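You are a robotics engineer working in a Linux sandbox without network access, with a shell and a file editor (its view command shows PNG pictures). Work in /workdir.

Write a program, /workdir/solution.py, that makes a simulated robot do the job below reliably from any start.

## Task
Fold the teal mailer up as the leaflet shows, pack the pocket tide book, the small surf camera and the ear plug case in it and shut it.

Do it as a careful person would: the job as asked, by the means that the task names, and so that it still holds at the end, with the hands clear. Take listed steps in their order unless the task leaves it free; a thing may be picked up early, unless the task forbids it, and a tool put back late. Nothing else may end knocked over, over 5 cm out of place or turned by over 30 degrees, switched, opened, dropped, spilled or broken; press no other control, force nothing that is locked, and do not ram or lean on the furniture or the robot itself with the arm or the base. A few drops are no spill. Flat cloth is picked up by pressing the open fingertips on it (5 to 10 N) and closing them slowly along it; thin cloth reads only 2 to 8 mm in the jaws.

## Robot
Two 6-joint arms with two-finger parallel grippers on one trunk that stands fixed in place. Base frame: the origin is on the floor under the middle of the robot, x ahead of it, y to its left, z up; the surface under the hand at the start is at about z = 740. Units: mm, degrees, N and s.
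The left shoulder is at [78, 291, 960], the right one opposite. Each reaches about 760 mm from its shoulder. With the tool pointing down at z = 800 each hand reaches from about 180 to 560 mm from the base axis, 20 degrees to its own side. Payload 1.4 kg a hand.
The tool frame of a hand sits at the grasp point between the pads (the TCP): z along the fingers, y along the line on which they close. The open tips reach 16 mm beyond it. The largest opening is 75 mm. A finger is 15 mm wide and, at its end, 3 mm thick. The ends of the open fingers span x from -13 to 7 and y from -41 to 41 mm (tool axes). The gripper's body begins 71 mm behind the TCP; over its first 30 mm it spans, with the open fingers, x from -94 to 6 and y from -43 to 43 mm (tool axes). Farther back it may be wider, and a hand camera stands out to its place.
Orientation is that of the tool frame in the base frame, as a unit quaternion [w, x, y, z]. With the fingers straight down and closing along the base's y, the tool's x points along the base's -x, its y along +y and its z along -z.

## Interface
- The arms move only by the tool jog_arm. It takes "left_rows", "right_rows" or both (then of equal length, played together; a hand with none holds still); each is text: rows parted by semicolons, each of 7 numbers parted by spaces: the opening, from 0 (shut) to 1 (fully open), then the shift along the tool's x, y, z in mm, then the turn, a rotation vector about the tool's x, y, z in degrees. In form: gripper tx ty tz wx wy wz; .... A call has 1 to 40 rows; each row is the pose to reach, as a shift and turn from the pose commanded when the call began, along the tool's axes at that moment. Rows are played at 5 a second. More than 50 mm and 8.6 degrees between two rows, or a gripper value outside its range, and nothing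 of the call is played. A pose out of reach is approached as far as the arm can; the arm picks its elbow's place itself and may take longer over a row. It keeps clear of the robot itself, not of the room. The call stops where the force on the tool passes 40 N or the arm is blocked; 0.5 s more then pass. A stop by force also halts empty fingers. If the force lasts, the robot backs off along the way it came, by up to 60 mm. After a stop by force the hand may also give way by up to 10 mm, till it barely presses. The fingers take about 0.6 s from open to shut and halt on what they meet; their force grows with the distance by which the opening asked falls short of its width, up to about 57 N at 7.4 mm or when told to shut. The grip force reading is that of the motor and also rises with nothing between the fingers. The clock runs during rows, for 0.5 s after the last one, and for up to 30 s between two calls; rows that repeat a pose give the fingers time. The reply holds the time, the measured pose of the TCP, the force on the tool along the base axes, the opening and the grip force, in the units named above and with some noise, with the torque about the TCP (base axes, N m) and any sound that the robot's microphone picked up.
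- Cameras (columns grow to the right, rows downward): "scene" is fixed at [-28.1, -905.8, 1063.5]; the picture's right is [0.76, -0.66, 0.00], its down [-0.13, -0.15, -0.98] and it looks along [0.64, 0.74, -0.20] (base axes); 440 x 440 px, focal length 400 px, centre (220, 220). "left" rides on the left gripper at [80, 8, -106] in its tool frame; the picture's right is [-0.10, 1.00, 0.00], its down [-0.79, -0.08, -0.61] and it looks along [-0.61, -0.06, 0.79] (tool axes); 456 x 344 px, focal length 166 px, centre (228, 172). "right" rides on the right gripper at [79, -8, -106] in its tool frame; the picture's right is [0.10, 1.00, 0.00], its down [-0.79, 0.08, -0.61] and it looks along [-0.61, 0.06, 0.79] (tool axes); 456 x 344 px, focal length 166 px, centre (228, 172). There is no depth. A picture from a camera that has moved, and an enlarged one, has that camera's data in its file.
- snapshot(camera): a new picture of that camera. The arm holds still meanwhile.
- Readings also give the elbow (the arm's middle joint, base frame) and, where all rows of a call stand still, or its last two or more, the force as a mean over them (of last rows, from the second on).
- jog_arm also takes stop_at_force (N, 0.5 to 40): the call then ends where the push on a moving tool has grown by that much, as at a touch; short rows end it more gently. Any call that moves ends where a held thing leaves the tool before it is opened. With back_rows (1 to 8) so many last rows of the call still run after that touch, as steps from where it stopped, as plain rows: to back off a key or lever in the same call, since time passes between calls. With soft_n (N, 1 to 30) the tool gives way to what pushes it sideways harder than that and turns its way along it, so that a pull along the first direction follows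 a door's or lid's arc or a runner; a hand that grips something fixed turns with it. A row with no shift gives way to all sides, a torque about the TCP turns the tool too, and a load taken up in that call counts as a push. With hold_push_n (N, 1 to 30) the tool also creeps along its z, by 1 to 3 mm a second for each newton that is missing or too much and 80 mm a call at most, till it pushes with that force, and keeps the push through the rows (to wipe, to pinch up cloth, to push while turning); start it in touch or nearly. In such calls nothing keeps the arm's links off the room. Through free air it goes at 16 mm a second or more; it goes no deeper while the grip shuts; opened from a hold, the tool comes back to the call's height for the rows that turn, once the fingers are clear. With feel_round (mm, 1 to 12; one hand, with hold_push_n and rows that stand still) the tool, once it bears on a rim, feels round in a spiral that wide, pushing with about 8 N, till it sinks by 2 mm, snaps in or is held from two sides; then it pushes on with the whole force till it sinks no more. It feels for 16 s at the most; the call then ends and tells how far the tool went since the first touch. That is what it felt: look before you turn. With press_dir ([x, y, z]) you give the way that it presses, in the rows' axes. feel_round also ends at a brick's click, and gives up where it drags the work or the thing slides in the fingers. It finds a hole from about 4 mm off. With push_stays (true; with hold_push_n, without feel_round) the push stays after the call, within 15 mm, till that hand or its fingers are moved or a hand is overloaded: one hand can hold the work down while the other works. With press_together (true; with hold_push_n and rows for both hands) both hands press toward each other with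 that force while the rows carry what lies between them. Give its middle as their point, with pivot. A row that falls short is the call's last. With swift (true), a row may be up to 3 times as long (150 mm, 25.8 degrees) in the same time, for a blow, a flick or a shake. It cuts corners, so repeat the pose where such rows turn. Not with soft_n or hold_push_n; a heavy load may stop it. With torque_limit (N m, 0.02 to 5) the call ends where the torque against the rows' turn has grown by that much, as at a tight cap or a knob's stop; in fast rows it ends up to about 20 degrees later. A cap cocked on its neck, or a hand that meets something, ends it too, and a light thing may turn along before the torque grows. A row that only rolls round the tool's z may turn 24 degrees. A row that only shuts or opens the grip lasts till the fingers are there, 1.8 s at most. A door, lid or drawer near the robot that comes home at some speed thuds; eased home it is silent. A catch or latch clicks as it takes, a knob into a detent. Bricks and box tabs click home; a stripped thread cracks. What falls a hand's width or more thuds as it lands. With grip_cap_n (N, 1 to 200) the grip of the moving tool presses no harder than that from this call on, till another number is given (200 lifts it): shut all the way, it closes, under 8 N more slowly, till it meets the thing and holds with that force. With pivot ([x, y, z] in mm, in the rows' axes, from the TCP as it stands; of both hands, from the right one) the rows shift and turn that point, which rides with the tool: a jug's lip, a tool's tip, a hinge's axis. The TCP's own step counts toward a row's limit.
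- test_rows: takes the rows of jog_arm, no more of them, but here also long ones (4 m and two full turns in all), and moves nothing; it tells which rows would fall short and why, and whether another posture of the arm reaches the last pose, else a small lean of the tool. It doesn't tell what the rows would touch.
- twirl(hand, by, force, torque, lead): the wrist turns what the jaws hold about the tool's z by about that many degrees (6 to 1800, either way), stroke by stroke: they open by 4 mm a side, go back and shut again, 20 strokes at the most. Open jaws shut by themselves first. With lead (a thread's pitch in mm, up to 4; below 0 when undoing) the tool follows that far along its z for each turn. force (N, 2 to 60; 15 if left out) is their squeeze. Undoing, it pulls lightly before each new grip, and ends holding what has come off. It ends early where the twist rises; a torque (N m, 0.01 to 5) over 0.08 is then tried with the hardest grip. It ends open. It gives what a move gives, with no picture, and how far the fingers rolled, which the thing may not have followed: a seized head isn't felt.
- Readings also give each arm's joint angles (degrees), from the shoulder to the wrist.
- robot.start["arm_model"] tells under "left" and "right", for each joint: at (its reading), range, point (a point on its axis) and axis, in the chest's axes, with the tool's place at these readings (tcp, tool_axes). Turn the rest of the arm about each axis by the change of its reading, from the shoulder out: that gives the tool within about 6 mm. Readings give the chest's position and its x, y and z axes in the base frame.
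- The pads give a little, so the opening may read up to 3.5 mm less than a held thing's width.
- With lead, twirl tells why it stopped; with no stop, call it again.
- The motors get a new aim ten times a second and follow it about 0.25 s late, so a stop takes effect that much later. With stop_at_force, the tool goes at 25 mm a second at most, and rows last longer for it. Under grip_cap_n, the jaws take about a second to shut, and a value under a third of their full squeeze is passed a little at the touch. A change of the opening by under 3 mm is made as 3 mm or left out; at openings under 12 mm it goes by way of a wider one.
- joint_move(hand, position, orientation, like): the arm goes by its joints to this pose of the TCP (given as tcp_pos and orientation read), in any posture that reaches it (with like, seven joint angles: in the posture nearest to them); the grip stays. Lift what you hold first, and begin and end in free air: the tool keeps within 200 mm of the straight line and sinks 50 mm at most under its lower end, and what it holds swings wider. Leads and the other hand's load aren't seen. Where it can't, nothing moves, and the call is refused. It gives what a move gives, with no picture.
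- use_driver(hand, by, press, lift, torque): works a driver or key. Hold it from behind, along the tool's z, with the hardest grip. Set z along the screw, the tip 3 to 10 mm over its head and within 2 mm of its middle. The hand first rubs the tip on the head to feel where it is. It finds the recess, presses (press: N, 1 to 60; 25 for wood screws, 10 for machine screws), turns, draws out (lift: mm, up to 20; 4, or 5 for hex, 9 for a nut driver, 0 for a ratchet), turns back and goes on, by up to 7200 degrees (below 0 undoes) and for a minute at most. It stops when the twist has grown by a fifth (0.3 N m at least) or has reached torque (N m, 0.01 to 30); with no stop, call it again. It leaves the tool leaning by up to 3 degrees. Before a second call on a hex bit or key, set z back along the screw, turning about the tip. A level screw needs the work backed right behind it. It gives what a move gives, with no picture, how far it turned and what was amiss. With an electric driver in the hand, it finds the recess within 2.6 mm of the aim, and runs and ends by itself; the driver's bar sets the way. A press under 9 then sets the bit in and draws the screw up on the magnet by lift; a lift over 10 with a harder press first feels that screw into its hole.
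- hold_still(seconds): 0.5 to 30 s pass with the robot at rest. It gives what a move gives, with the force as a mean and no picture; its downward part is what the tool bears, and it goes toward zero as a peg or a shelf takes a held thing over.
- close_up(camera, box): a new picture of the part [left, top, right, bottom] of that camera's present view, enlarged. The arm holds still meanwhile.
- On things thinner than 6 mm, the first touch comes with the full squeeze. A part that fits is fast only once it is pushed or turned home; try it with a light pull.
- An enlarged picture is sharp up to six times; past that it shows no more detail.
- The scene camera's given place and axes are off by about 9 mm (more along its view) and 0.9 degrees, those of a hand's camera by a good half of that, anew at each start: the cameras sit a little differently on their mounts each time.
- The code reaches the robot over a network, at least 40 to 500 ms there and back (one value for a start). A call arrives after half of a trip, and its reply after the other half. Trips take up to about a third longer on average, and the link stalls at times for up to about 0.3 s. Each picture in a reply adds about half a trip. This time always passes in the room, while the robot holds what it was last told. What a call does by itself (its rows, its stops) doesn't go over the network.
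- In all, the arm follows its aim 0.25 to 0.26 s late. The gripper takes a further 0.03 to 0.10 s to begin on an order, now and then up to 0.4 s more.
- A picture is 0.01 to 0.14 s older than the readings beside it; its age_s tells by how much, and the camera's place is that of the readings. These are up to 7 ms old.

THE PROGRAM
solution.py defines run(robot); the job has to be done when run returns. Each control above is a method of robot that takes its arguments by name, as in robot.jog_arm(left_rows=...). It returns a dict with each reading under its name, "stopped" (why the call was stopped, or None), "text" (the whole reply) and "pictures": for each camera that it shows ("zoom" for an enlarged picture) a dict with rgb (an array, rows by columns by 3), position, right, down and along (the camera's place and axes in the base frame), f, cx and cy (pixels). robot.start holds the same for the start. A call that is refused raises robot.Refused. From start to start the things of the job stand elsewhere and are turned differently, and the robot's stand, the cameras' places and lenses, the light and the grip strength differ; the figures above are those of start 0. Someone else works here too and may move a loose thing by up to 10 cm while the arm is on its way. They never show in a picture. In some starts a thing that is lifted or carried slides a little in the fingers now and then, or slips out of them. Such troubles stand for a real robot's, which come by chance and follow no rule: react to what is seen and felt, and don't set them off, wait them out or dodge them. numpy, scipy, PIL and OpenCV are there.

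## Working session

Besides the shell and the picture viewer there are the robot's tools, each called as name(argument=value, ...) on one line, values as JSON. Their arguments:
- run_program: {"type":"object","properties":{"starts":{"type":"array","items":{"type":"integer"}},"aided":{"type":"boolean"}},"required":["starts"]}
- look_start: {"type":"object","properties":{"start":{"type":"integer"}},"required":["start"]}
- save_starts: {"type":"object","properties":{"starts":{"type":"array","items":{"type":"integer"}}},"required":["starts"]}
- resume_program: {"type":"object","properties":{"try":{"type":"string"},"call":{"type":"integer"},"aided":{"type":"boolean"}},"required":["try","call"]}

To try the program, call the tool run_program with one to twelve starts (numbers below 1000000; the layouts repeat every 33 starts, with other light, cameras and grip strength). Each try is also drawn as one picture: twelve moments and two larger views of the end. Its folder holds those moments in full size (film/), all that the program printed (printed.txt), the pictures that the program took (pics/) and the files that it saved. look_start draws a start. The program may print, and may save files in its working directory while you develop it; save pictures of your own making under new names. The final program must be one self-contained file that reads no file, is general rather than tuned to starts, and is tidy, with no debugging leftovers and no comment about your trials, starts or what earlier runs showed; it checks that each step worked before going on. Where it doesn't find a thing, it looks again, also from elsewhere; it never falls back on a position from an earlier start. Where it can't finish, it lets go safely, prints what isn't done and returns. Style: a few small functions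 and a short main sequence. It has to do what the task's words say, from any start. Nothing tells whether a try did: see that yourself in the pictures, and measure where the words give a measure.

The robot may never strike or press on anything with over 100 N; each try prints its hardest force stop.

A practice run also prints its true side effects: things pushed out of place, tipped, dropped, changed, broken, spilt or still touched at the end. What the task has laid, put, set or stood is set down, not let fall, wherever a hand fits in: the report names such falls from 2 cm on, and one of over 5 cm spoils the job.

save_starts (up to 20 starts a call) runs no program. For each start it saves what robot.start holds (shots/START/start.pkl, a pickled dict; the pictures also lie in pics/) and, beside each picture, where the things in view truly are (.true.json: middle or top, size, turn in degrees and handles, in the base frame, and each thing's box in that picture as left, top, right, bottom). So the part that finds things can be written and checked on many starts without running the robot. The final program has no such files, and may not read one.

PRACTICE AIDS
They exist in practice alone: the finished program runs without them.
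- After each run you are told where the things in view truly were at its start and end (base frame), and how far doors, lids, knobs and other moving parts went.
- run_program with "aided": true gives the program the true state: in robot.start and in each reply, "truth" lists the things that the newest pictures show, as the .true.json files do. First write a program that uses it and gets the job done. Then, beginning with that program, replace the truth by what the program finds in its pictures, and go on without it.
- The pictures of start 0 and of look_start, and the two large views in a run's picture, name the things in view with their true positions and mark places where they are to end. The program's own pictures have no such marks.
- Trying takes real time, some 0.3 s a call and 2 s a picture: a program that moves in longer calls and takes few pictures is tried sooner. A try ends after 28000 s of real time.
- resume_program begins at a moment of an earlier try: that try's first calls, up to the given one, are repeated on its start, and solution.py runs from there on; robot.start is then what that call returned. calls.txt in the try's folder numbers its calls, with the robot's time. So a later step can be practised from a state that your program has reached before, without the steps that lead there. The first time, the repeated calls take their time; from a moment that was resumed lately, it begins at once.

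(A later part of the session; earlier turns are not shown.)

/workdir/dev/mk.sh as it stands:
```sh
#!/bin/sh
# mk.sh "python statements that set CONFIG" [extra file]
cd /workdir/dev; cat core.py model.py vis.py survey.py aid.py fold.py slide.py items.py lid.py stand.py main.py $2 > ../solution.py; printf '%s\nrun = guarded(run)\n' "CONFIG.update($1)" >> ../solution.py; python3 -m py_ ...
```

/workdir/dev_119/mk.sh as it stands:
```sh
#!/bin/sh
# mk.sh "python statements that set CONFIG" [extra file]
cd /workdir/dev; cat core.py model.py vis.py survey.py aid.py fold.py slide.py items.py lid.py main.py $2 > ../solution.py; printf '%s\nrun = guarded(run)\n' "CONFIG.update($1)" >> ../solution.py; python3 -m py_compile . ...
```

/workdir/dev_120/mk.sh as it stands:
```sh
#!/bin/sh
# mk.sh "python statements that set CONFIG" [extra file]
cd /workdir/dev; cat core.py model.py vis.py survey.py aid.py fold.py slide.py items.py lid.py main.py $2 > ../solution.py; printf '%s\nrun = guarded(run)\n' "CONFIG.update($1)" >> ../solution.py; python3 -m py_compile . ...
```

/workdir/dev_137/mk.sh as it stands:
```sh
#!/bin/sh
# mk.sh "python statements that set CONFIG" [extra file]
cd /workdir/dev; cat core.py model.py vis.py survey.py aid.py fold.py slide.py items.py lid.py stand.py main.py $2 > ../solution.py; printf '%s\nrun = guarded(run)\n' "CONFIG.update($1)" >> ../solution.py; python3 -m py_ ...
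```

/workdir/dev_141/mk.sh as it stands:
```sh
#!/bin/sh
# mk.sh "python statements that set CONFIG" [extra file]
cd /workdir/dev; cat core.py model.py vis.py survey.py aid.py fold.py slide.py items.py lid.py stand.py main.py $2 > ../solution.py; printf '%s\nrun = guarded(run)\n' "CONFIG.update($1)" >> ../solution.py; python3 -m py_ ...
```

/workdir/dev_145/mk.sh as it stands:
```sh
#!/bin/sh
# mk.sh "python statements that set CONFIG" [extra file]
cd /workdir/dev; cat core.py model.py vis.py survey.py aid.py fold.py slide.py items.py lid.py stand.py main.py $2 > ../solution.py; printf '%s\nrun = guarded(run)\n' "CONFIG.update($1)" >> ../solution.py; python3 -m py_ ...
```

run_program(starts=[583,574,4,18], aided=true)

```text
start 583: the program ran to its end; ended at 241 s after 178 calls; force stops 0; side effects: none; picture: runs/147_start583/film.png
truly, at the start (base frame, mm): teal mailer middle [420.0, 56.0, 741.0], turned -75.0 degrees; pocket tide book middle [670.0, 356.0, 748.0], turned 61.0 degrees; teal mailer inside top [424.0, 57.0, 743.0], turned -75.0 degrees; small surf camera middle [629.0, -203.0, 752.0], turned -35.0 degrees; ear plug case middle [448.0, 497.0, 749.0], turned 91.0 degrees; teal mailer left inner wall middle [371.0, 241.0, 741.0], turned to 0.0 degrees (shut 90.0, open 0.0); teal mailer left wall top middle [380.0, 208.0, 741.0], turned to 0.0 degrees (shut 90.0, open 0.0); teal mailer left outer wall middle [389.0, 174.0, 741.0], turned to -0.0 degrees (shut 90.0, open 0.0); teal mailer left front ear middle [310.0, 142.0, 741.0], turned to -0.0 degrees (shut 90.0, open 0.0); teal mailer left back ear middle [473.0, 185.0, 741.0], turned to 0.0 degrees (shut 90.0, open 0.0); teal mailer front wall middle [338.0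, 34.0, 741.0], turned to -0.0 degrees (shut 90.0, open 0.0); teal mailer left lid wing middle [558.0, 198.0, 741.0], turned to 0.0 degrees (shut 90.0, open 0.0); teal mailer back wall middle [503.0, 78.0, 741.0], turned to -0.0 degrees (shut 90.0, open 0.0); teal mailer right inner wall middle [469.0, -129.0, 741.0], turned to 0.0 degrees (shut 90.0, open 0.0); teal mailer lid middle [584.0, 99.0, 741.0], turned to -0.0 degrees (shut 90.0, open 0.0); teal mailer right front ear middle [367.0, -73.0, 741.0], turned to -0.0 degrees (shut 90.0, open 0.0)
truly, at the end (base frame, mm): teal mailer middle [420.0, 56.0, 741.0], turned -75.0 degrees; pocket tide book middle [505.0, 563.0, 748.0], turned 1.0 degrees; teal mailer inside top [424.0, 57.0, 743.0], turned -75.0 degrees; small surf camera middle [417.0, -327.0, 752.0], turned 90.0 degrees; ear plug case middle [406.0, 559.0, 749.0], turned 64.0 degrees; teal mailer left inner wall middle [371.0, 241.0, 741.0], turned to 0.0 degrees (shut 90.0, open 0.0); teal mailer left wall top middle [380.0, 208.0, 741.0], turned to 0.0 degrees (shut 90.0, open 0.0); teal mailer left outer wall middle [389.0, 174.0, 741.0], turned to -0.0 degrees (shut 90.0, open 0.0); teal mailer left front ear middle [310.0, 142.0, 741.0], turned to -0.0 degrees (shut 90.0, open 0.0); teal mailer left back ear middle [473.0, 185.0, 741.0], turned to 0.0 degrees (shut 90.0, open 0.0); teal mailer right inner wall middle [469.0, -129.0, 741.0], turned to 0.0 degrees (shut 90.0, open 0.0); teal mailer right front ear middle [367.0, -73.0, 741.0], turned to -0.0 degrees (shut 90.0, open 0.0); teal mailer right wall top middle [460.0, -96.0, 741.0], turned to 0.0 degrees (shut 90.0, open 0.0); teal mailer left lid wing middle [558.0, 198.0, 741.0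], turned to 0.0 degrees (shut 90.0, open 0.0); teal mailer right outer wall middle [451.0, -63.0, 741.0], turned to -0.0 degrees (shut 90.0, open 0.0); teal mailer front wall middle [338.0, 34.0, 741.0], turned to -0.0 degrees (shut 90.0, open 0.0)
truly, parts that move: teal mailer left inner wall turns from 90 (shut) to 0 (open) degrees: 0 at the start, 0 to 0 on the way, 0 at the end; teal mailer left wall top turns from 90 (shut) to 0 (open) degrees: 0 at the start, 0 to 0 on the way, 0 at the end; teal mailer left outer wall turns from 90 (shut) to 0 (open) degrees: -0 at the start, -0 to -0 on the way, -0 at the end; teal mailer left front ear turns from 90 (shut) to 0 (open) degrees: -0 at the start, -0 to -0 on the way, -0 at the end; teal mailer left back ear turns from 90 (shut) to 0 (open) degrees: 0 at the start, 0 to 0 on the way, 0 at the end; teal mailer front wall turns from 90 (shut) to 0 (open) degrees: -0 at the start, -0 to -0 on the way, -0 at the end; teal mailer left lid wing turns from 90 (shut) to 0 (open) degrees: 0 at the start, 0 to 0 on the way, 0 at the end; teal mailer back wall turns from 90 (shut) to 0 (open) degrees: -0 at the start, -0 to -0 on the way, -0 at the end
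The mailer is folded, packed and shut.

start 574: the program ran to its end; ended at 223 s after 168 calls; force stops 0; side effects: none; picture: runs/147_start574/film.png
truly, at the start (base frame, mm): teal mailer middle [433.0, -20.0, 741.0], turned -111.0 degrees; pocket tide book middle [356.0, 221.0, 748.0], turned -168.0 degrees; teal mailer inside top [437.0, -22.0, 743.0], turned -111.0 degrees; small surf camera middle [539.0, -280.0, 752.0], turned 14.0 degrees; ear plug case middle [655.0, 131.0, 749.0], turned 66.0 degrees; teal mailer right wall top middle [378.0, -167.0, 741.0], turned to 0.0 degrees (shut 90.0, open 0.0); teal mailer right outer wall middle [390.0, -135.0, 741.0], turned to -0.0 degrees (shut 90.0, open 0.0); teal mailer right inner wall middle [365.0, -199.0, 741.0], turned to 0.0 degrees (shut 90.0, open 0.0); teal mailer right front ear middle [315.0, -94.0, 741.0], turned to -0.0 degrees (shut 90.0, open 0.0); teal mailer right back ear middle [473.0, -154.0, 741.0], turned to 0.0 degrees (shut 90.0, open 0.0); teal mailer front wall middle [354.0, 10.0, 741.0], turned to 0.0 degrees (shut 90.0, open 0.0); teal mailer back wall middle [513.0, -51.0, 741.0], turned to -0.0 degrees (shut 90.0, open 0.0); teal mailer right lid wing middle [556.0, -176.0, 741.0], turned to 0.0 degrees (shut 90.0, open 0.0); teal mailer left front ear middle [394.0, 114.0, 741.0], turned to -0.0 degrees (shut 90.0, open 0.0); teal mailer lid middle [592.0, -80.0, 741.0], turned to -0.0 degrees (shut 90.0, open 0.0); teal mailer left outer wall middle [477.0, 94.0, 741.0], turned to -0.0 degrees (shut 90.0, open 0.0)
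truly, at the end (base frame, mm): teal mailer middle [425.0, -22.0, 742.0], turned -107.0 degrees; teal mailer inside top [429.0, -23.0, 743.0], turned -107.0 degrees; small surf camera middle [349.0, -343.0, 752.0], turned 89.0 degrees; ear plug case middle [469.0, 553.0, 749.0], turned -17.0 degrees; teal mailer right inner wall middle [369.0, -205.0, 742.0], turned to -0.0 degrees (shut 90.0, open 0.0); teal mailer right wall top middle [379.0, -173.0, 742.0], turned to -0.0 degrees (shut 90.0, open 0.0); teal mailer right outer wall middle [389.0, -139.0, 742.0], turned to 0.0 degrees (shut 90.0, open 0.0); teal mailer right front ear middle [312.0, -104.0, 742.0], turned to 0.0 degrees (shut 90.0, open 0.0); teal mailer left front ear middle [377.0, 109.0, 742.0], turned to -0.0 degrees (shut 90.0, open 0.0); teal mailer left inner wall middle [481.0, 161.0, 742.0], turned to 0.0 degrees (shut 90.0, open 0.0); teal mailer right back ear middle [473.0, -153.0, 742.0], turned to 0.0 degrees (shut 90.0, open 0.0); teal mailer left wall top middle [471.0, 129.0, 742.0], turned to -0.0 degrees (shut 90.0, open 0.0); teal mailer left outer wall middle [461.0, 95.0, 742.0], turned to 0.0 degrees (shut 90.0, open 0.0); teal mailer right lid wing middle [557.0, -170.0, 742.0], turned to 0.0 degrees (shut 90.0, open 0.0)
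truly, parts that move: teal mailer right wall top turns from 90 (shut) to 0 (open) degrees: 0 at the start, 0 to 0 on the way, -0 at the end; teal mailer right outer wall turns from 90 (shut) to 0 (open) degrees: -0 at the start, -0 to -0 on the way, 0 at the end; teal mailer right inner wall turns from 90 (shut) to 0 (open) degrees: 0 at the start, 0 to 0 on the way, -0 at the end; teal mailer right front ear turns from 90 (shut) to 0 (open) degrees: -0 at the start, -0 to -0 on the way, 0 at the end; teal mailer right back ear turns from 90 (shut) to 0 (open) degrees: 0 at the start, 0 to 0 on the way, 0 at the end; teal mailer front wall turns from 90 (shut) to 0 (open) degrees: 0 at the start, 0 to 0 on the way, -0 at the end; teal mailer back wall turns from 90 (shut) to 0 (open) degrees: -0 at the start, -0 to -0 on the way, 0 at the end; teal mailer right lid wing turns from 90 (shut) to 0 (open) degrees: 0 at the start, 0 to 0 on the way, 0 at the end
The mailer is folded, packed and shut.

start 4: the program ran to its end; ended at 216 s after 168 calls; force stops 0; side effects: none; picture: runs/147_start4/film.png
truly, at the start (base frame, mm): teal mailer middle [522.0, -15.0, 741.0], turned 123.0 degrees; pocket tide book middle [661.0, 318.0, 748.0], turned -180.0 degrees; teal mailer inside top [519.0, -18.0, 743.0], turned 123.0 degrees; small surf camera middle [537.0, -226.0, 752.0], turned -72.0 degrees; ear plug case middle [397.0, 285.0, 749.0], turned -96.0 degrees; teal mailer right inner wall middle [417.0, 145.0, 741.0], turned to 0.0 degrees (shut 90.0, open 0.0); teal mailer right wall top middle [436.0, 116.0, 741.0], turned to 0.0 degrees (shut 90.0, open 0.0); teal mailer right outer wall middle [455.0, 87.0, 741.0], turned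 to -0.0 degrees (shut 90.0, open 0.0); teal mailer right back ear middle [391.0, 31.0, 741.0], turned to 0.0 degrees (shut 90.0, open 0.0); teal mailer tuck flap middle [314.0, -152.0, 741.0], turned to -0.0 degrees (shut 90.0, open 0.0); teal mailer right front ear middle [531.0, 124.0, 741.0], turned to -0.0 degrees (shut 90.0, open 0.0); teal mailer right lid wing middle [324.0, -23.0, 741.0], turned to 0.0 degrees (shut 90.0, open 0.0); teal mailer lid middle [381.0, -108.0, 741.0], turned to -0.0 degrees (shut 90.0, open 0.0); teal mailer back wall middle [451.0, -62.0, 741.0], turned to -0.0 degrees (shut 90.0, open 0.0); teal mailer left lid wing middle [437.0, -194.0, 741.0], turned to 0.0 degrees (shut 90.0, open 0.0); teal mailer front wall middle [593.0, 31.0, 741.0], turned to 0.0 degrees (shut 90.0, open 0.0)
truly, at the end (base frame, mm): teal mailer middle [522.0, -15.0, 741.0], turned 123.0 degrees; pocket tide book middle [415.0, 556.0, 748.0], turned 179.0 degrees; teal mailer inside top [519.0, -18.0, 743.0], turned 123.0 degrees; small surf camera middle [408.0, -337.0, 752.0], turned 90.0 degrees; teal mailer tuck flap middle [314.0, -152.0, 741.0], turned to -0.0 degrees (shut 90.0, open 0.0); teal mailer left lid wing middle [437.0, -194.0, 741.0], turned to 0.0 degrees (shut 90.0, open 0.0); teal mailer right inner wall middle [417.0, 145.0, 741.0], turned to 0.0 degrees (shut 90.0, open 0.0); teal mailer lid middle [381.0, -108.0, 741.0], turned to -0.0 degrees (shut 90.0, open 0.0); teal mailer right wall top middle [436.0, 116.0, 741.0], turned to 0.0 degrees (shut 90.0, open 0.0); teal mailer left back ear middle [513.0, -154.0, 741.0], turned to 0.0 degrees (shut 90.0, open 0.0); teal mailer right outer wall middle [455.0, 87.0, 741.0],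 turned to -0.0 degrees (shut 90.0, open 0.0); teal mailer right front ear middle [531.0, 124.0, 741.0], turned to -0.0 degrees (shut 90.0, open 0.0); teal mailer right lid wing middle [324.0, -23.0, 741.0], turned to 0.0 degrees (shut 90.0, open 0.0); teal mailer back wall middle [451.0, -62.0, 741.0], turned to -0.0 degrees (shut 90.0, open 0.0); teal mailer right back ear middle [391.0, 31.0, 741.0], turned to 0.0 degrees (shut 90.0, open 0.0)
truly, parts that move: teal mailer right inner wall turns from 90 (shut) to 0 (open) degrees: 0 at the start, 0 to 0 on the way, 0 at the end; teal mailer right wall top turns from 90 (shut) to 0 (open) degrees: 0 at the start, 0 to 0 on the way, 0 at the end; teal mailer right outer wall turns from 90 (shut) to 0 (open) degrees: -0 at the start, -0 to -0 on the way, -0 at the end; teal mailer right back ear turns from 90 (shut) to 0 (open) degrees: 0 at the start, 0 to 0 on the way, 0 at the end; teal mailer tuck flap turns from 90 (shut) to 0 (open) degrees: -0 at the start, -0 to -0 on the way, -0 at the end; teal mailer right front ear turns from 90 (shut) to 0 (open) degrees: -0 at the start, -0 to -0 on the way, -0 at the end; teal mailer right lid wing turns from 90 (shut) to 0 (open) degrees: 0 at the start, 0 to 0 on the way, 0 at the end; teal mailer lid turns from 90 (shut) to 0 (open) degrees: -0 at the start, -0 to -0 on the way, -0 at the end
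The mailer is folded, packed and shut.

start 18: the program ran to its end; ended at 209 s after 168 calls; force stops 0; side effects: none; picture: runs/147_start18/film.png
truly, at the start (base frame, mm): teal mailer middle [433.0, 79.0, 741.0], turned 175.0 degrees; pocket tide book middle [633.0, 312.0, 748.0], turned 135.0 degrees; teal mailer inside top [432.0, 75.0, 743.0], turned 175.0 degrees; small surf camera middle [420.0, -291.0, 752.0], turned 172.0 degrees; ear plug case middle [297.0, 305.0, 749.0], turned -176.0 degrees; teal mailer right back ear middle [315.0, 4.0, 741.0], turned to 0.0 degrees (shut 90.0, open 0.0); teal mailer right lid wing middle [316.0, -82.0, 741.0], turned to 0.0 degrees (shut 90.0, open 0.0); teal mailer right wall top middle [276.0, 92.0, 741.0], turned to -0.0 degrees (shut 90.0, open 0.0); teal mailer right inner wall middle [242.0, 95.0, 741.0], turned to -0.0 degrees (shut 90.0, open 0.0); teal mailer right outer wall middle [311.0, 89.0, 741.0], turned to -0.0 degrees (shut 90.0, open 0.0); teal mailer right front ear middle [329.0, 172.0, 741.0], turned to -0.0 degrees (shut 90.0, open 0.0); teal mailer back wall middle [426.0, -7.0, 741.0], turned to -0.0 degrees (shut 90.0, open 0.0); teal mailer lid middle [418.0, -90.0, 741.0], turned to -0.0 degrees (shut 90.0, open 0.0); teal mailer front wall middle [440.0, 164.0, 741.0], turned to 0.0 degrees (shut 90.0, open 0.0); teal mailer tuck flap middle [412.0, -170.0, 741.0], turned to -0.0 degrees (shut 90.0, open 0.0); teal mailer left lid wing middle [521.0, -99.0, 741.0], turned to 0.0 degrees (shut 90.0, open 0.0)
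truly, at the end (base frame, mm): teal mailer middle [433.0, 79.0, 741.0], turned 175.0 degrees; pocket tide book middle [442.0, 552.0, 748.0], turned -180.0 degrees; teal mailer inside top [432.0, 75.0, 743.0], turned 175.0 degrees; small surf camera middle [326.0, -339.0, 752.0], turned -91.0 degrees; ear plug case middle [343.0, 551.0, 749.0], turned -179.0 degrees; teal mailer right front ear middle [329.0, 172.0, 741.0], turned to -0.0 degrees (shut 90.0, open 0.0); teal mailer tuck flap middle [412.0, -170.0, 741.0], turned to -0.0 degrees (shut 90.0, open 0.0); teal mailer front wall middle [440.0, 164.0, 741.0], turned to 0.0 degrees (shut 90.0, open 0.0); teal mailer right inner wall middle [242.0, 95.0, 741.0], turned to -0.0 degrees (shut 90.0, open 0.0); teal mailer right wall top middle [276.0, 92.0, 741.0], turned to -0.0 degrees (shut 90.0, open 0.0); teal mailer right outer wall middle [311.0, 89.0, 741.0], turned to -0.0 degrees (shut 90.0, open 0.0); teal mailer right lid wing middle [316.0, -82.0, 741.0], turned to 0.0 degrees (shut 90.0, open 0.0); teal mailer lid middle [418.0, -90.0, 741.0], turned to -0.0 degrees (shut 90.0, open 0.0); teal mailer left front ear middle [551.0, 153.0, 741.0], turned to -0.0 degrees (shut 90.0, open 0.0); teal mailer right back ear middle [315.0, 4.0, 741.0], turned to 0.0 degrees (shut 90.0, open 0.0)
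truly, parts that move: teal mailer right back ear turns from 90 (shut) to 0 (open) degrees: 0 at the start, 0 to 0 on the way, 0 at the end; teal mailer right lid wing turns from 90 (shut) to 0 (open) degrees: 0 at the start, 0 to 0 on the way, 0 at the end; teal mailer right wall top turns from 90 (shut) to 0 (open) degrees: -0 at the start, -0 to -0 on the way, -0 at the end; teal mailer right inner wall turns from 90 (shut) to 0 (open) degrees: -0 at the start, -0 to -0 on the way, -0 at the end; teal mailer right outer wall turns from 90 (shut) to 0 (open) degrees: -0 at the start, -0 to -0 on the way, -0 at the end; teal mailer right front ear turns from 90 (shut) to 0 (open) degrees: -0 at the start, -0 to -0 on the way, -0 at the end; teal mailer back wall turns from 90 (shut) to 0 (open) degrees: -0 at the start, -0 to -0 on the way, -0 at the end; teal mailer lid turns from 90 (shut) to 0 (open) degrees: -0 at the start, -0 to -0 on the way, -0 at the end
The mailer is folded, packed and shut.
```

```bash
cd /workdir; for s in 583 574 4 18; do echo == $s; grep -A7 -B3 "touch" runs/147_start$s/log.txt | grep -v "^--" | cut -c1-130 | grep "touch\|drawn\|located\|err\|TROUBLE\|F\[" | head -22; done; cd dev; ./mk.sh ''
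```

```text
== 583
.t151 l[654.9 346.6 774.4] e[ -6.2  -3.4 -16.6] F[ 5. -0. -2.] w75
.t152 l[660.8 347.6 768. ] e[-0.3 -2.4  2. ] F[ 1. -0.  2.] w0
.t154 l[659.5 347.8 762.4] e[-1.6 -2.2  6.4] F[-3. -0.  9.] w0
  touch left -5.0 19.6
.t158 l[564.3 340.2 762. ] e[ 4.  -1.4  6. ] F[ 4. -0.  5.] w0
.t160 l[560.3 340.4 805.6] e[ 0.1 -1.2 -0.4] F[-2. -0. -3.] w0
  drawn to [568.2 342.3  59.9]
.t162 l[560.4 341.3 805.5] e[ 0.1 -0.3 -0.5] F[ 2.  0. -1.] w75
.t165 l[559.9 340.8 836.6] e[ 0.9 -0.7  3.2] F[-9. -1. -2.] w75
  located book [  0.4 570.9 345.1  60.4]
  err [5.2 3.7] 0
.t199 r[ 625.  -207.5  774.6] e[ -7.    1.4 -21.4] F[ 9.  1. -1.] w75
.t200 r[ 634.7 -206.1  772.7] e[2.7 2.8 1.7] F[4. 1. 1.] w0
.t202 r[ 631.4 -206.9  761.9] e[-0.7  2.   0.9] F[-0. -0.  8.] w0
  touch right -5.0 19.1
.t205 r[ 555.4 -219.1  763.1] e[-0.3  2.   2.1] F[3. 0. 6.] w0
.t207 r[ 554.9 -219.8  811.6] e[-0.9  1.3  0.6] F[-0.  1. -3.] w0
  drawn to [ 563.7 -219.8  -36.6]
.t209 r[ 555.  -219.9  811.8] e[-0.8  1.2  0.8] F[ 1.  0. -2.] w75
.t212 r[ 556.9 -219.6  840.6] e[2.5 1.7 7.2] F[-10.  -2.  -2.] w75
  located camera [   0.9  539.3 -224.7  144.1]
  err [ 6.5 -2.6] 0
== 574
.t182 l[650.4 138.1 801.8] e[ 1.3 -4.   8.8] F[ 2. -0.  1.] w75
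.t183 l[646.2 139.7 765.5] e[-3.  -2.4 -2.5] F[-5.  1.  2.] w0
.t185 l[646.8 139.4 760.7] e[-2.3 -2.7  2.7] F[-5.  1.  9.] w0
  touch left -5.0 17.9
.t189 l[544.1 167.6 760.8] e[-0.8 -2.5  2.8] F[ 4. -1.  6.] w0 M(425 -22 -107 t0)
.t190 l[544.9 168.8 808.8] e[ 0.  -1.3  0.8] F[-0.  0. -2.] w0
  drawn to [552.6 168.  135.3]
.t192 l[544.3 169.  808.9] e[-0.5 -1.   0.9] F[-0. -0. -1.] w75
.t196 l[546.  168.2 838.6] e[ 2.4 -2.2  5.1] F[-5.  1. -0.] w75
  located case [  0.8 553.8 165.5 128.6]
  err [2.1 1.2] 70
== 4
.t116 l[647.2 316.5 772.1] e[ -6.8  -4.6 -18.9] F[ 5.  0. -2.] w75
.t118 l[654.7 318.9 768.8] e[ 0.6 -2.3  2.8] F[ 1. -1.  2.] w0
.t120 l[652.5 319.2 760.7] e[-1.6 -1.9  4.7] F[-1. -1. 10.] w0
  touch left -5.0 17.8
.t123 l[565.8 315.7 761. ] e[ 4.1 -2.1  5. ] F[ 4. -1.  5.] w0
.t125 l[562.  316.  806.9] e[ 0.3 -1.8  0.9] F[ 0.  0. -3.] w0
  drawn to [569.7 318.1   0.4]
.t126 l[561.9 315.9 806.9] e[ 0.2 -1.9  0.9] F[ 2. -0. -2.] w74
.t130 l[562.8 316.1 838.8] e[ 2.4 -1.7  5.4] F[-6. -0. -0.] w74
  located book [  0.6 574.4 320.7   0.4]
  err [2.1 2.7] -0
== 18
.t142 l[633.7 317.4 780.8] e[ -2.2  -3.6 -10.2] F[ 4. -0. -1.] w75
.t143 l[635.  318.  767.5] e[-0.9 -3.1  1.5] F[-0.  1.  1.] w0
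.t145 l[633.4 318.5 761.7] e[-2.5 -2.6  5.7] F[-4. -1. 10.] w0
  touch left -5.0 18.8
.t148 l[566.5 316.2 761.4] e[ 4.9 -2.2  5.4] F[ 5. -0.  3.] w0
.t149 l[562.8 316.  806.9] e[ 1.1 -2.4  0.9] F[ 1. -1. -2.] w0
  drawn to [569.7 318.7 135.9]
.t151 l[562.8 316.  807. ] e[ 1.1 -2.4  1. ] F[ 2. -0. -2.] w75
.t154 l[566.6 316.9 845. ] e[ 6.3 -1.4 11.6] F[ 2. -0.  1.] w75
  located book [  1.  575.3 320.4 -44.5]
  err [2.9 1.5] -0
```

run_program(starts=[525], aided=true)

```text
start 525: the program ran to its end; ended at 1726 s after 868 calls; force stops 0; side effects: none; picture: runs/148_start525/film.png
truly, at the start (base frame, mm): teal mailer middle [483.0, 96.0, 741.0], turned 152.0 degrees; pocket tide book middle [563.0, 404.0, 748.0], turned -107.0 degrees; teal mailer inside top [481.0, 93.0, 743.0], turned 152.0 degrees; small surf camera middle [270.0, -205.0, 752.0], turned 107.0 degrees; ear plug case middle [572.0, 274.0, 749.0], turned -31.0 degrees; teal mailer right lid wing middle [313.0, -6.0, 741.0], turned to 0.0 degrees (shut 90.0, open 0.0); teal mailer tuck flap middle [366.0, -124.0, 741.0], turned to -0.0 degrees (shut 90.0, open 0.0); teal mailer lid middle [404.0, -54.0, 741.0], turned to -0.0 degrees (shut 90.0, open 0.0); teal mailer right back ear middle [345.0, 74.0, 741.0], turned to 0.0 degrees (shut 90.0, open 0.0); teal mailer back wall middle [443.0, 21.0, 741.0], turned to -0.0 degrees (shut 90.0, open 0.0); teal mailer left lid wing middle [495.0, -102.0, 741.0], turned to 0.0 degrees (shut 90.0, open 0.0); teal mailer right outer wall middle [375.0, 154.0, 741.0], turned to -0.0 degrees (shut 90.0, open 0.0); teal mailer right wall top middle [344.0, 170.0, 741.0], turned to 0.0 degrees (shut 90.0, open 0.0); teal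 mailer right inner wall middle [314.0, 186.0, 741.0], turned to 0.0 degrees (shut 90.0, open 0.0); teal mailer left back ear middle [542.0, -30.0, 741.0], turned to 0.0 degrees (shut 90.0, open 0.0); teal mailer right front ear middle [424.0, 223.0, 741.0], turned to -0.0 degrees (shut 90.0, open 0.0)
truly, at the end (base frame, mm): teal mailer middle [451.0, 104.0, 741.0], turned -94.0 degrees; teal mailer inside top [455.0, 104.0, 743.0], turned -94.0 degrees; small surf camera middle [437.0, 127.0, 755.0], turned 85.0 degrees; teal mailer left wall top middle [458.0, 192.0, 805.0], turned to 84.2 degrees (shut 90.0, open 0.0); teal mailer left front ear middle [428.0, 194.0, 772.0], turned to 89.5 degrees (shut 90.0, open 0.0); teal mailer left outer wall middle [458.0, 195.0, 773.0], turned to 89.6 degrees (shut 90.0, open 0.0); teal mailer left inner wall middle [458.0, 188.0, 774.0], turned to 95.1 degrees (shut 90.0, open 0.0); teal mailer left back ear middle [488.0, 189.0, 771.0], turned to 89.5 degrees (shut 90.0, open 0.0); teal mailer front wall middle [397.0, 108.0, 773.0], turned to 89.3 degrees (shut 90.0, open 0.0); teal mailer tuck flap middle [400.0, 108.0, 772.0], turned to 88.2 degrees (shut 90.0, open 0.0); teal mailer lid middle [452.0, 104.0, 802.0], turned to 91.4 degrees (shut 90.0, open 0.0); teal mailer back wall middle [505.0, 100.0, 773.0], turned to 91.1 degrees (shut 90.0, open 0.0); teal mailer right wall top middle [445.0, 17.0, 805.0], turned to 83.5 degrees (shut 90.0, open 0.0); teal mailer right front ear middle [414.0, 19.0, 772.0], turned to 89.5 degrees (shut 90.0, open 0.0); teal mailer right lid wing middle [447.0, 27.0, 779.0], turned to 94.5 degrees (shut 90.0, open 0.0); teal mailer right inner wall middle [445.0, 21.0, 774.0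], turned to 96.0 degrees (shut 90.0, open 0.0)
truly, parts that move: teal mailer right lid wing turns from 90 (shut) to 0 (open) degrees: 0 at the start, 0 to 159.8 on the way, 94.5 at the end; teal mailer tuck flap turns from 90 (shut) to 0 (open) degrees: -0 at the start, -0.4 to 135.9 on the way, 88.2 at the end; teal mailer lid turns from 90 (shut) to 0 (open) degrees: -0 at the start, -7.1 to 91.4 on the way, 91.4 at the end; teal mailer right back ear turns from 90 (shut) to 0 (open) degrees: 0 at the start, -47.7 to 155.5 on the way, 89.5 at the end; teal mailer back wall turns from 90 (shut) to 0 (open) degrees: -0 at the start, -0 to 151.9 on the way, 91.1 at the end; teal mailer left lid wing turns from 90 (shut) to 0 (open) degrees: 0 at the start, -0.5 to 160.6 on the way, 94.9 at the end; teal mailer right outer wall turns from 90 (shut) to 0 (open) degrees: -0 at the start, -0 to 90.4 on the way, 89.6 at the end; teal mailer right wall top turns from 90 (shut) to 0 (open) degrees: 0 at the start, 0 to 99.2 on the way, 83.5 at the end
The mailer is folded, packed and shut.
```

```bash
cd /workdir; grep " see\|TROUBLE\|AGAIN\|calib\|^edge" runs/148_start525/log.txt | cut -c1-150 | head -40; cat dev/vis.py
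```

```text
calibration 13 [ 0.1  0.7 -0.6  3.   1.8  1.   0.1  0.3 -2.4 -0.3 -0.2 -0.  -0.6 -0.2 -0.   2.9 -0.3 -5. ] [ 1.   0.2 -0.6  3.6  3.7  0.7 -0.1 -0.3 -2
calibration 18 [ 0.5  0.6 -0.6  3.   1.8  1.   0.   0.2 -2.5 -0.2 -0.2 -0.  -0.6 -0.2 -0.   2.9 -0.3 -5.1] [ 0.8  0.1 -0.2  3.7  3.5  0.9 -0.  -0.2 -3
edge 212 wood [240.4 171.4  98.9] spots [ -5.7 -18.2] [-14.5 -14.2] [-8.8 -3.6]
 see (472 96 152) err(2 1 0)
 see (405 109 118) err(1 -0 -0)
 see (408 120 11) err(1 -0 -0)
 see (407 78 2) err(2 -1 -0)
 see (408 75 2) err(-1 -3 -1) fr22/21
 see (409 76 3) err(1 -2 0) ba90/90
 see (406 102 6) err(-2 8 1) fr84/75 ba82/86
AGAIN raising the front wall
 see (405 120 10) err(-0 -0 -0) fr86/85 ba77/76
 see (428 102 -90) err(0 -2 -0)
 see (431 99 -91) err(1 0 -0) Lfe93/93 Lbe95/95 fr87/85 ba90/90
 see (432 100 -91) err(0 -1 -0) Rfe90/90 Rbe92/92 fr87/86 ba91/90
 see (433 99 -91) err(-0 -2 -1) Lo0/33 ba87/86
 see (433 99 -91) err(-1 -2 -1) Ro0/33 ba87/86
 see (434 93 -89) err(1 -2 -0) Ro90/88 Rt82/49 Ri97/-15 ba88/87
 see (439 98 -92) err(-0 -2 -1) Lo90/89 Lt83/17 Li96/17 ba88/89
 see (441 98 -92) err(-2 -0 -1)
 see (446 98 -94) err(-0 -1 -0)
 see (446 98 -94) err(-1 -1 -0)
 see (446 99 -93) err(-1 -2 -1) li1/2 tu81/79
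 see (444 98 -94) err(-0 -3 -1) li-1/-0 tu81/79 Rw95/94
 see (445 102 -95) err(-0 -3 -1) li-1/-0 tu78/76 Lw95/94
 see (440 104 -94) err(0 -0 -1) li91/119 tu88/79
# ---------------------------------------------------------------- seeing

WHOLE, UPPER = (0, 0, 456, 344), (114, 0, 342, 172)     # parts of a hand camera's view; the upper is free of the hand


def camera_pose(picture):
    return pose(np.array([picture["right"], picture["down"], picture["along"]]).T, picture["position"])


class View:
    """A picture and the place from which it was taken."""

    def __init__(self, picture, at):
        self.rgb = np.array(picture["rgb"], np.float32)
        self.f, self.centre, self.at = picture["f"], vec(picture["cx"], picture["cy"]) - 0.5, at

    def pixels(self, points, at=None):
        local = apply(inv(self.at if at is None else at), points)
        return self.centre + self.f * local[..., :2] / np.maximum(local[..., 2:], 1e-3)

    def colours(self, pixels):
        """Colours at a 2-D array of pixels; NaN outside of the picture and on the hand."""
        pixels = np.clip(pixels, -9, 9999).astype(np.float32)
        return cv2.remap(self.rgb, pixels[..., 0], pixels[..., 1], cv2.INTER_LINEAR, borderValue=(np.nan,) * 3)

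    def on_plane(self, pixel, z):
        ray = self.at[:3, :3] @ vec(*(pixel - self.centre) / self.f, 1)
        return self.at[:3, 3] + ray * (z - self.at[2, 3]) / ray[2]


def look(arm, part=WHOLE):
    """What a hand's camera sees, with the hand itself blanked out."""
    if part == WHOLE:
        reply = arm.robot.snapshot(camera=arm.name)
    else:
        reply = arm.robot.close_up(camera=arm.name, box=list(part))
    picture = reply["pictures"][arm.name if part == WHOLE else "zoom"]
    q = inverse(arm.side, camera_pose(picture) @ inv(arm.stated))
    view = View(picture, arm.camera(q))
    view.arm, view.q = arm, q
    finger = vec((8, -3, 3), (-6, -3, 3), (8, 6, 3), (-6, 6, 3), (10, -3, -78), (-95, -3, -78), (10, 28, -78), (10, 20, -50))
    palm = [(x, y, -75) for x, y in ((12, -64), (12, 64), (-400, -300), (-400, 300))]
    for shape in (palm, *[(finger + Y * arm.width / 2) * (1, side, 1) for side in (1, -1)]):
        cv2.fillConvexPoly(view.rgb, cv2.convexHull(view.pixels(shape, arm.lens).astype(np.int32)), (np.nan,) * 3)
    return view if keep(view, reply) else view


def tealness(rgb):
    return (rgb[..., 1] - rgb[..., 0]) / (rgb[..., 1] + rgb[..., 0] + 20)


def sight_fingers(arm, zooms):
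    """Set the camera's place on the hand by where the ends of the open fingers show in enlarged pictures."""
    view = View(zooms[0], arm.stated)
    pictures = np.array([cv2.GaussianBlur(np.asarray(zoom["rgb"], np.float32), (0, 0), 1) for zoom in zooms])
    light, teal = pictures.max((0, 3)), tealness(pictures).max(0)
    always_black = (light < 0.6 * np.percentile(light, 5) + 0.4 * np.median(light)) & (teal < 0.16)
    labels = cv2.connectedComponents(always_black.astype(np.uint8))[1]
    ends, found = vec((4.5, -38.4, 0), (4.5, 38.4, 0)), []
    for half in np.array_split(labels[-1], 2):
        rows, columns = np.nonzero(labels == np.bincount(half[half > 0], minlength=1).argmax())
        found.append((columns[rows <= rows.min() + 1].mean(), rows.min()))
    fit = least_squares(lambda shift: (view.pixels(ends + shift) - found).ravel(), np.zeros(3))
    note("sight", fit.x, fit.fun)
    if np.linalg.norm(fit.x) > 34 or np.abs(fit.fun).max() > 5:
        raise Trouble(f"the {arm.name} camera does not show its fingers")
    arm.lens = pose(p=-fit.x) @ arm.stated


def depth(eye, points, mailer):
    """How far behind each point the line of sight through it first meets the mailer."""
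    first = np.full(len(points), np.inf)
    for name, T in mailer.poses().items():
        shape, start, ends = PANELS[name][3], apply(inv(T), eye), apply(inv(T), points)
        share = (BOARD / 2 * (1 + np.sign(start[2])) - start[2]) / (ends[:, 2] - start[2] + 1e-9)
        at = start[:2] + share[:, None] * (ends[:, :2] - start[:2])
        sides = np.roll(shape, -1, 0)[:, :2] - shape[:, :2]
        cross = sides[:, 0] * (at[:, None, 1] - shape[:, 1]) - sides[:, 1] * (at[:, None, 0] - shape[:, 0])
        first = np.where((share > 0) & (np.all(cross >= 0, 1) | np.all(cross <= 0, 1)), np.minimum(first, share), first)
    return (first - 1) * np.linalg.norm(points - eye, axis=1)


def trace(view, mailer, span):
    """Match the panels' edges to borders of teal at most span pixels off.

    For each rim point: its place on the face in view, the border's pixel and normal, and the evidence (-1 to 1)."""
    eye = view.at[:3, 3]
    points, above = rim(mailer, np.array([RIM, RIM + Z]))
    face = RIM + np.sign(np.sum((above - points) * (eye - points), 1))[:, None] * Z * BOARD / 2
    pixels, along, within = view.pixels(rim(mailer, np.array([face, face + np.cross(RIM_OUT, Z), face - 4 * RIM_OUT])))
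    normals = (along - pixels)[:, ::-1] * (1, -1)
    normals *= (np.sign(np.sum(normals * (pixels - within), 1)) / (np.linalg.norm(normals, axis=1) + 1e-9))[:, None]
    width = max(int(span * 0.7), 4)
    steps = np.arange(-2 * span - width, 2 * span + width) / 2 + 0.25
    colours = view.colours(pixels[:, None] + steps[:, None] * normals[:, None])
    either_side = np.concatenate(rim(mailer, np.array([face - RIM_OUT, face + 5 * RIM_OUT])))
    before, beyond = depth(eye, either_side, mailer).reshape(2, -1)
    seen = ~np.isnan(colours).any((1, 2)) & (before > -3) & (beyond > 8)
    means = np.lib.stride_tricks.sliding_window_view(np.nan_to_num(colours), width, 1).mean(-1)
    inner, outer = means[:, :-width], means[:, width:]
    offsets = np.arange(-2 * span, 2 * span + 1) / 2
    drop = np.clip((tealness(inner) - tealness(outer) - 0.08) / 0.1, 0, 1) * (tealness(inner) > 0.08)
    step = np.maximum((inner - outer) @ vec(-1, 1, 0), 0) * drop
    best = (step * (1 - 0.7 * (offsets / span) ** 2)).argmax(1)
    peak = np.maximum(step - 0.7 * step[np.arange(len(best)), best, None], 0)
    peak = peak * (np.abs(offsets - offsets[best, None]) <= width / 2)
    offset = peak @ offsets / (peak.sum(1) + 1e-9)
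    evidence = drop[np.arange(len(best)), best] * (1 - (offset / span) ** 2) - (tealness(inner).max(1) < 0.08)
    return face, pixels + offset[:, None] * normals, normals, evidence * seen


def misses(view, mailer, traced, at):
    """By how many pixels the edges miss the borders that they were matched to."""
    face, found, normals, evidence = traced
    return np.sum((view.pixels(rim(mailer, face), at) - found) * normals, 1)[evidence > 0.2]


def place_camera(view, mailer):
    """Find where the camera truly is by the mailer's edges; tell whether they then fit well."""
    for span in (24, 14, 8, 5, 3):
        traced = trace(view, mailer, span)
        if np.sum(traced[3] > 0.2) < 60:
            return False
        fit = least_squares(lambda x: misses(view, mailer, traced, view.at @ small(x)), np.zeros(6),
                            loss="cauchy", f_scale=span / 6)
        view.at = view.at @ small(fit.x)
    return np.mean(np.abs(fit.fun) < 1) > 0.55 and np.sum(traced[3] < -0.5) < 0.15 * len(fit.fun)


def refine(views, mailer, creases, spans):
    """Fit the mailer's place and these creases to the nearest borders, letting each camera shift a little."""
    names, told = ["x", "y", "yaw", *creases], [view.at for view in views]
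    start = np.r_[[mailer[name] for name in names], np.zeros(6 * len(views))]
    spread, x = np.r_[[15] * len(names), [2, 2, 2, 0.3, 0.3, 0.3] * len(views)], 0 * start

    def settle(x):
        for view, at, by in zip(views, told, x[len(names):].reshape(-1, 6)):
            view.at = at @ small(by)
        return mailer.but(dict(zip(names, start + x)))

    def misfit(x):
        moved = settle(x)
        miss = np.concatenate([misses(view, moved, traced, view.at) for view, traced in zip(views, traces)])
        return np.r_[x / spread, np.arctan(miss / 2) * 0.6]

    for span in spans:
        traces = [trace(view, settle(x), span) for view in views]
        x = least_squares(misfit, x, x_scale=spread, max_nfev=10).x
    return settle(x)


def agreement(views, mailer, span=5):
    """How much of the mailer's edges lies on borders of teal."""
    return sum(trace(view, mailer, span)[3].sum() for view in views)


def cover(views, mailer):
    """By how many pixels the teal outweighs the rest within the mailer's silhouette."""
    shapes, total = mailer.shapes().values(), 0
    for view in views:
        mask = np.zeros(view.teal.shape, np.uint8)
        for shape in shapes:
            cv2.fillConvexPoly(mask, (np.clip(view.pixels(shape), -3000, 3000) * 8).astype(np.int32), 1, shift=4)
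        total += 4 * view.teal[mask > 0].sum()
    return total


def climb(views, mailer, names, steps):
    """Change these of the mailer's measures, by ever smaller steps, while its silhouette fits better."""
    best = cover(views, mailer)
    for step in steps:
        before = -np.inf
        while best > before + 50:
            before = best
            for name in names:
                for change in vec(step, -step) * (1 if name in ("x", "y") else 0.5):
                    moved = mailer.but({name: mailer[name] + change})
                    score = cover(views, moved)
                    if score > best + 15:
                        best, mailer = score, moved
                        break
    return mailer


def scan(views, mailer, name):
    """The angle of a crease, over its whole range, that fits best."""
    choices = [mailer.but({name: angle}) for angle in range(-20, 130 if "ear" in name[0] or name[0] == "wing" else 101, 3)]
    return max(choices, key=lambda m: cover(views, m) / 40 + agreement(views, m) - abs(m[name] - mailer[name]) / 50)


def fit_mailer(views, before, expected):
    """The mailer's place and the angles of the creases that were to change to the expected ones."""
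    place, creases = ["x", "y", "yaw"], list(expected)
    for view in views:
        view.teal = np.nan_to_num(np.clip((tealness(view.rgb[::2, ::2]) - 0.06) / 0.06, -1, 1))
    starts, fits = [before.but(expected)] + [before] * bool(creases), []
    if not any(starts[0][name] for name in CREASES):
        starts.append(find_blank(views) or before)
    for start in starts:
        mailer = climb(views, start, place, (32, 16, 8))
        for name in creases:
            choices = [mailer.but({name: angle}) for angle in (mailer[name], *range(0, 91, 15))]
            mailer = max(choices, key=lambda m: cover(views, m) // 500)
        fits.append(climb(views, mailer, place + creases, (8, 4, 2)))
    mailer = max(fits, key=lambda m: cover(views, m) + 300 * (m is fits[0]))
    if {"back"} <= set(creases) <= {"back", "front"}:       # the outline alone may take the tall lid's slant for a shift
        return refine(views, mailer, creases, (24, 14, 8, 6, 4))
    own = [climb([view], mailer, place[:2], (4, 2, 1)) for view in views]
    mailer = mailer.but({name: np.mean([each[name] for each in own]) for name in place[:2]})
    for view, each in zip(views, own):
        view.at = mailer.frame @ inv(each.frame) @ view.at
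    mailer = refine(views, mailer, [], (6,))
    for name in creases:
        mailer = scan(views, mailer, name)
    return refine(views, mailer, creases, (6, 4))


def table_map(views, feature, z, step):
    """Mean of a colour feature over the views, on a grid at height z: rows along x from 100, columns along y from -700."""
    grid = np.stack(np.meshgrid(np.arange(100, 850, step), np.arange(-700, 900, step), [z], indexing="ij"), -1)[:, :, 0]
    colours = np.array([view.colours(view.pixels(grid)) for view in views])
    seen = ~np.isnan(colours[..., 0])
    return (np.sum(feature(np.nan_to_num(colours)) * seen, 0) / (seen.sum(0) + 0.1)).astype(np.float32)


def find_blank(views, step=5):
    """The flat blank's place: where its shape best covers what is teal."""
    teal = table_map(views, lambda rgb: np.clip((tealness(rgb) - 0.06) / 0.08, -1, 1), TABLE + BOARD, step)
    teal, best = np.pad(teal, 64), (-np.inf,)
    for yaw in range(-180, 180, 4):
        stencil = np.zeros((129, 129), np.uint8)
        for shape in Mailer(0, 0, yaw).shapes().values():
            cv2.fillConvexPoly(stencil, np.round(shape[:, 1::-1] / step + 64).astype(np.int32), 1)
        stencil = 2.0 * stencil - cv2.dilate(stencil, np.ones((9, 9)))
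        _, score, _, (column, row) = cv2.minMaxLoc(cv2.matchTemplate(teal, stencil.astype(np.float32), cv2.TM_CCORR))
        best = max(best, (score / np.abs(stencil).sum(), 100 + row * step, column * step - 700, yaw))
    return Mailer(*best[1:]) if best[0] > 0.25 else None


def calibrate(arms, views, mailer):
    """Fit both arms' errors and the blank's place to views whose cameras were placed by the blank."""
    spread = vec(*[3] * 6, 3, 3, 3, 0.7, 0.7, 0.7, 0.5, 0.5, 0.5, 3, 3, 4)

    def misfit(x):
        blank, both = on_table(*x[:3]) @ inv(mailer.frame), x[3:].reshape(2, -1)
        rest = list(both / spread)
        for view in views:
            errors = both[arms.index(view.arm)]
            miss = inv(blank @ view.at @ inv(pose(turn(errors[12:15])) @ view.arm.lens)) @ view.arm.true_pose(view.q, errors)
            rest += [miss[:3, 3] / 1.2, turn_of(miss[:3, :3]) / 0.4]
        return np.concatenate(rest)

    start = np.r_[mailer["x"], mailer["y"], mailer["yaw"], arms[0].errors, arms[1].errors]
    fit = least_squares(misfit, start, loss="soft_l1", f_scale=1.5)
    for arm, errors in zip(arms, fit.x[3:].reshape(2, -1)):
        arm.errors = errors
        arm.aim = arm.at
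    note("calibration", len(views), fit.x[3:21], fit.x[21:], fit.fun[36:].reshape(-1, 6).std(0) * [1.2, 1.2, 1.2, .4, .4, .4])
    return Mailer(*fit.x[:3])
```

save_starts(starts=[525])

```text
shots/525: start.pkl, pics/000_scene.true.json, pics/000_right.true.json, pics/000_left.true.json
```

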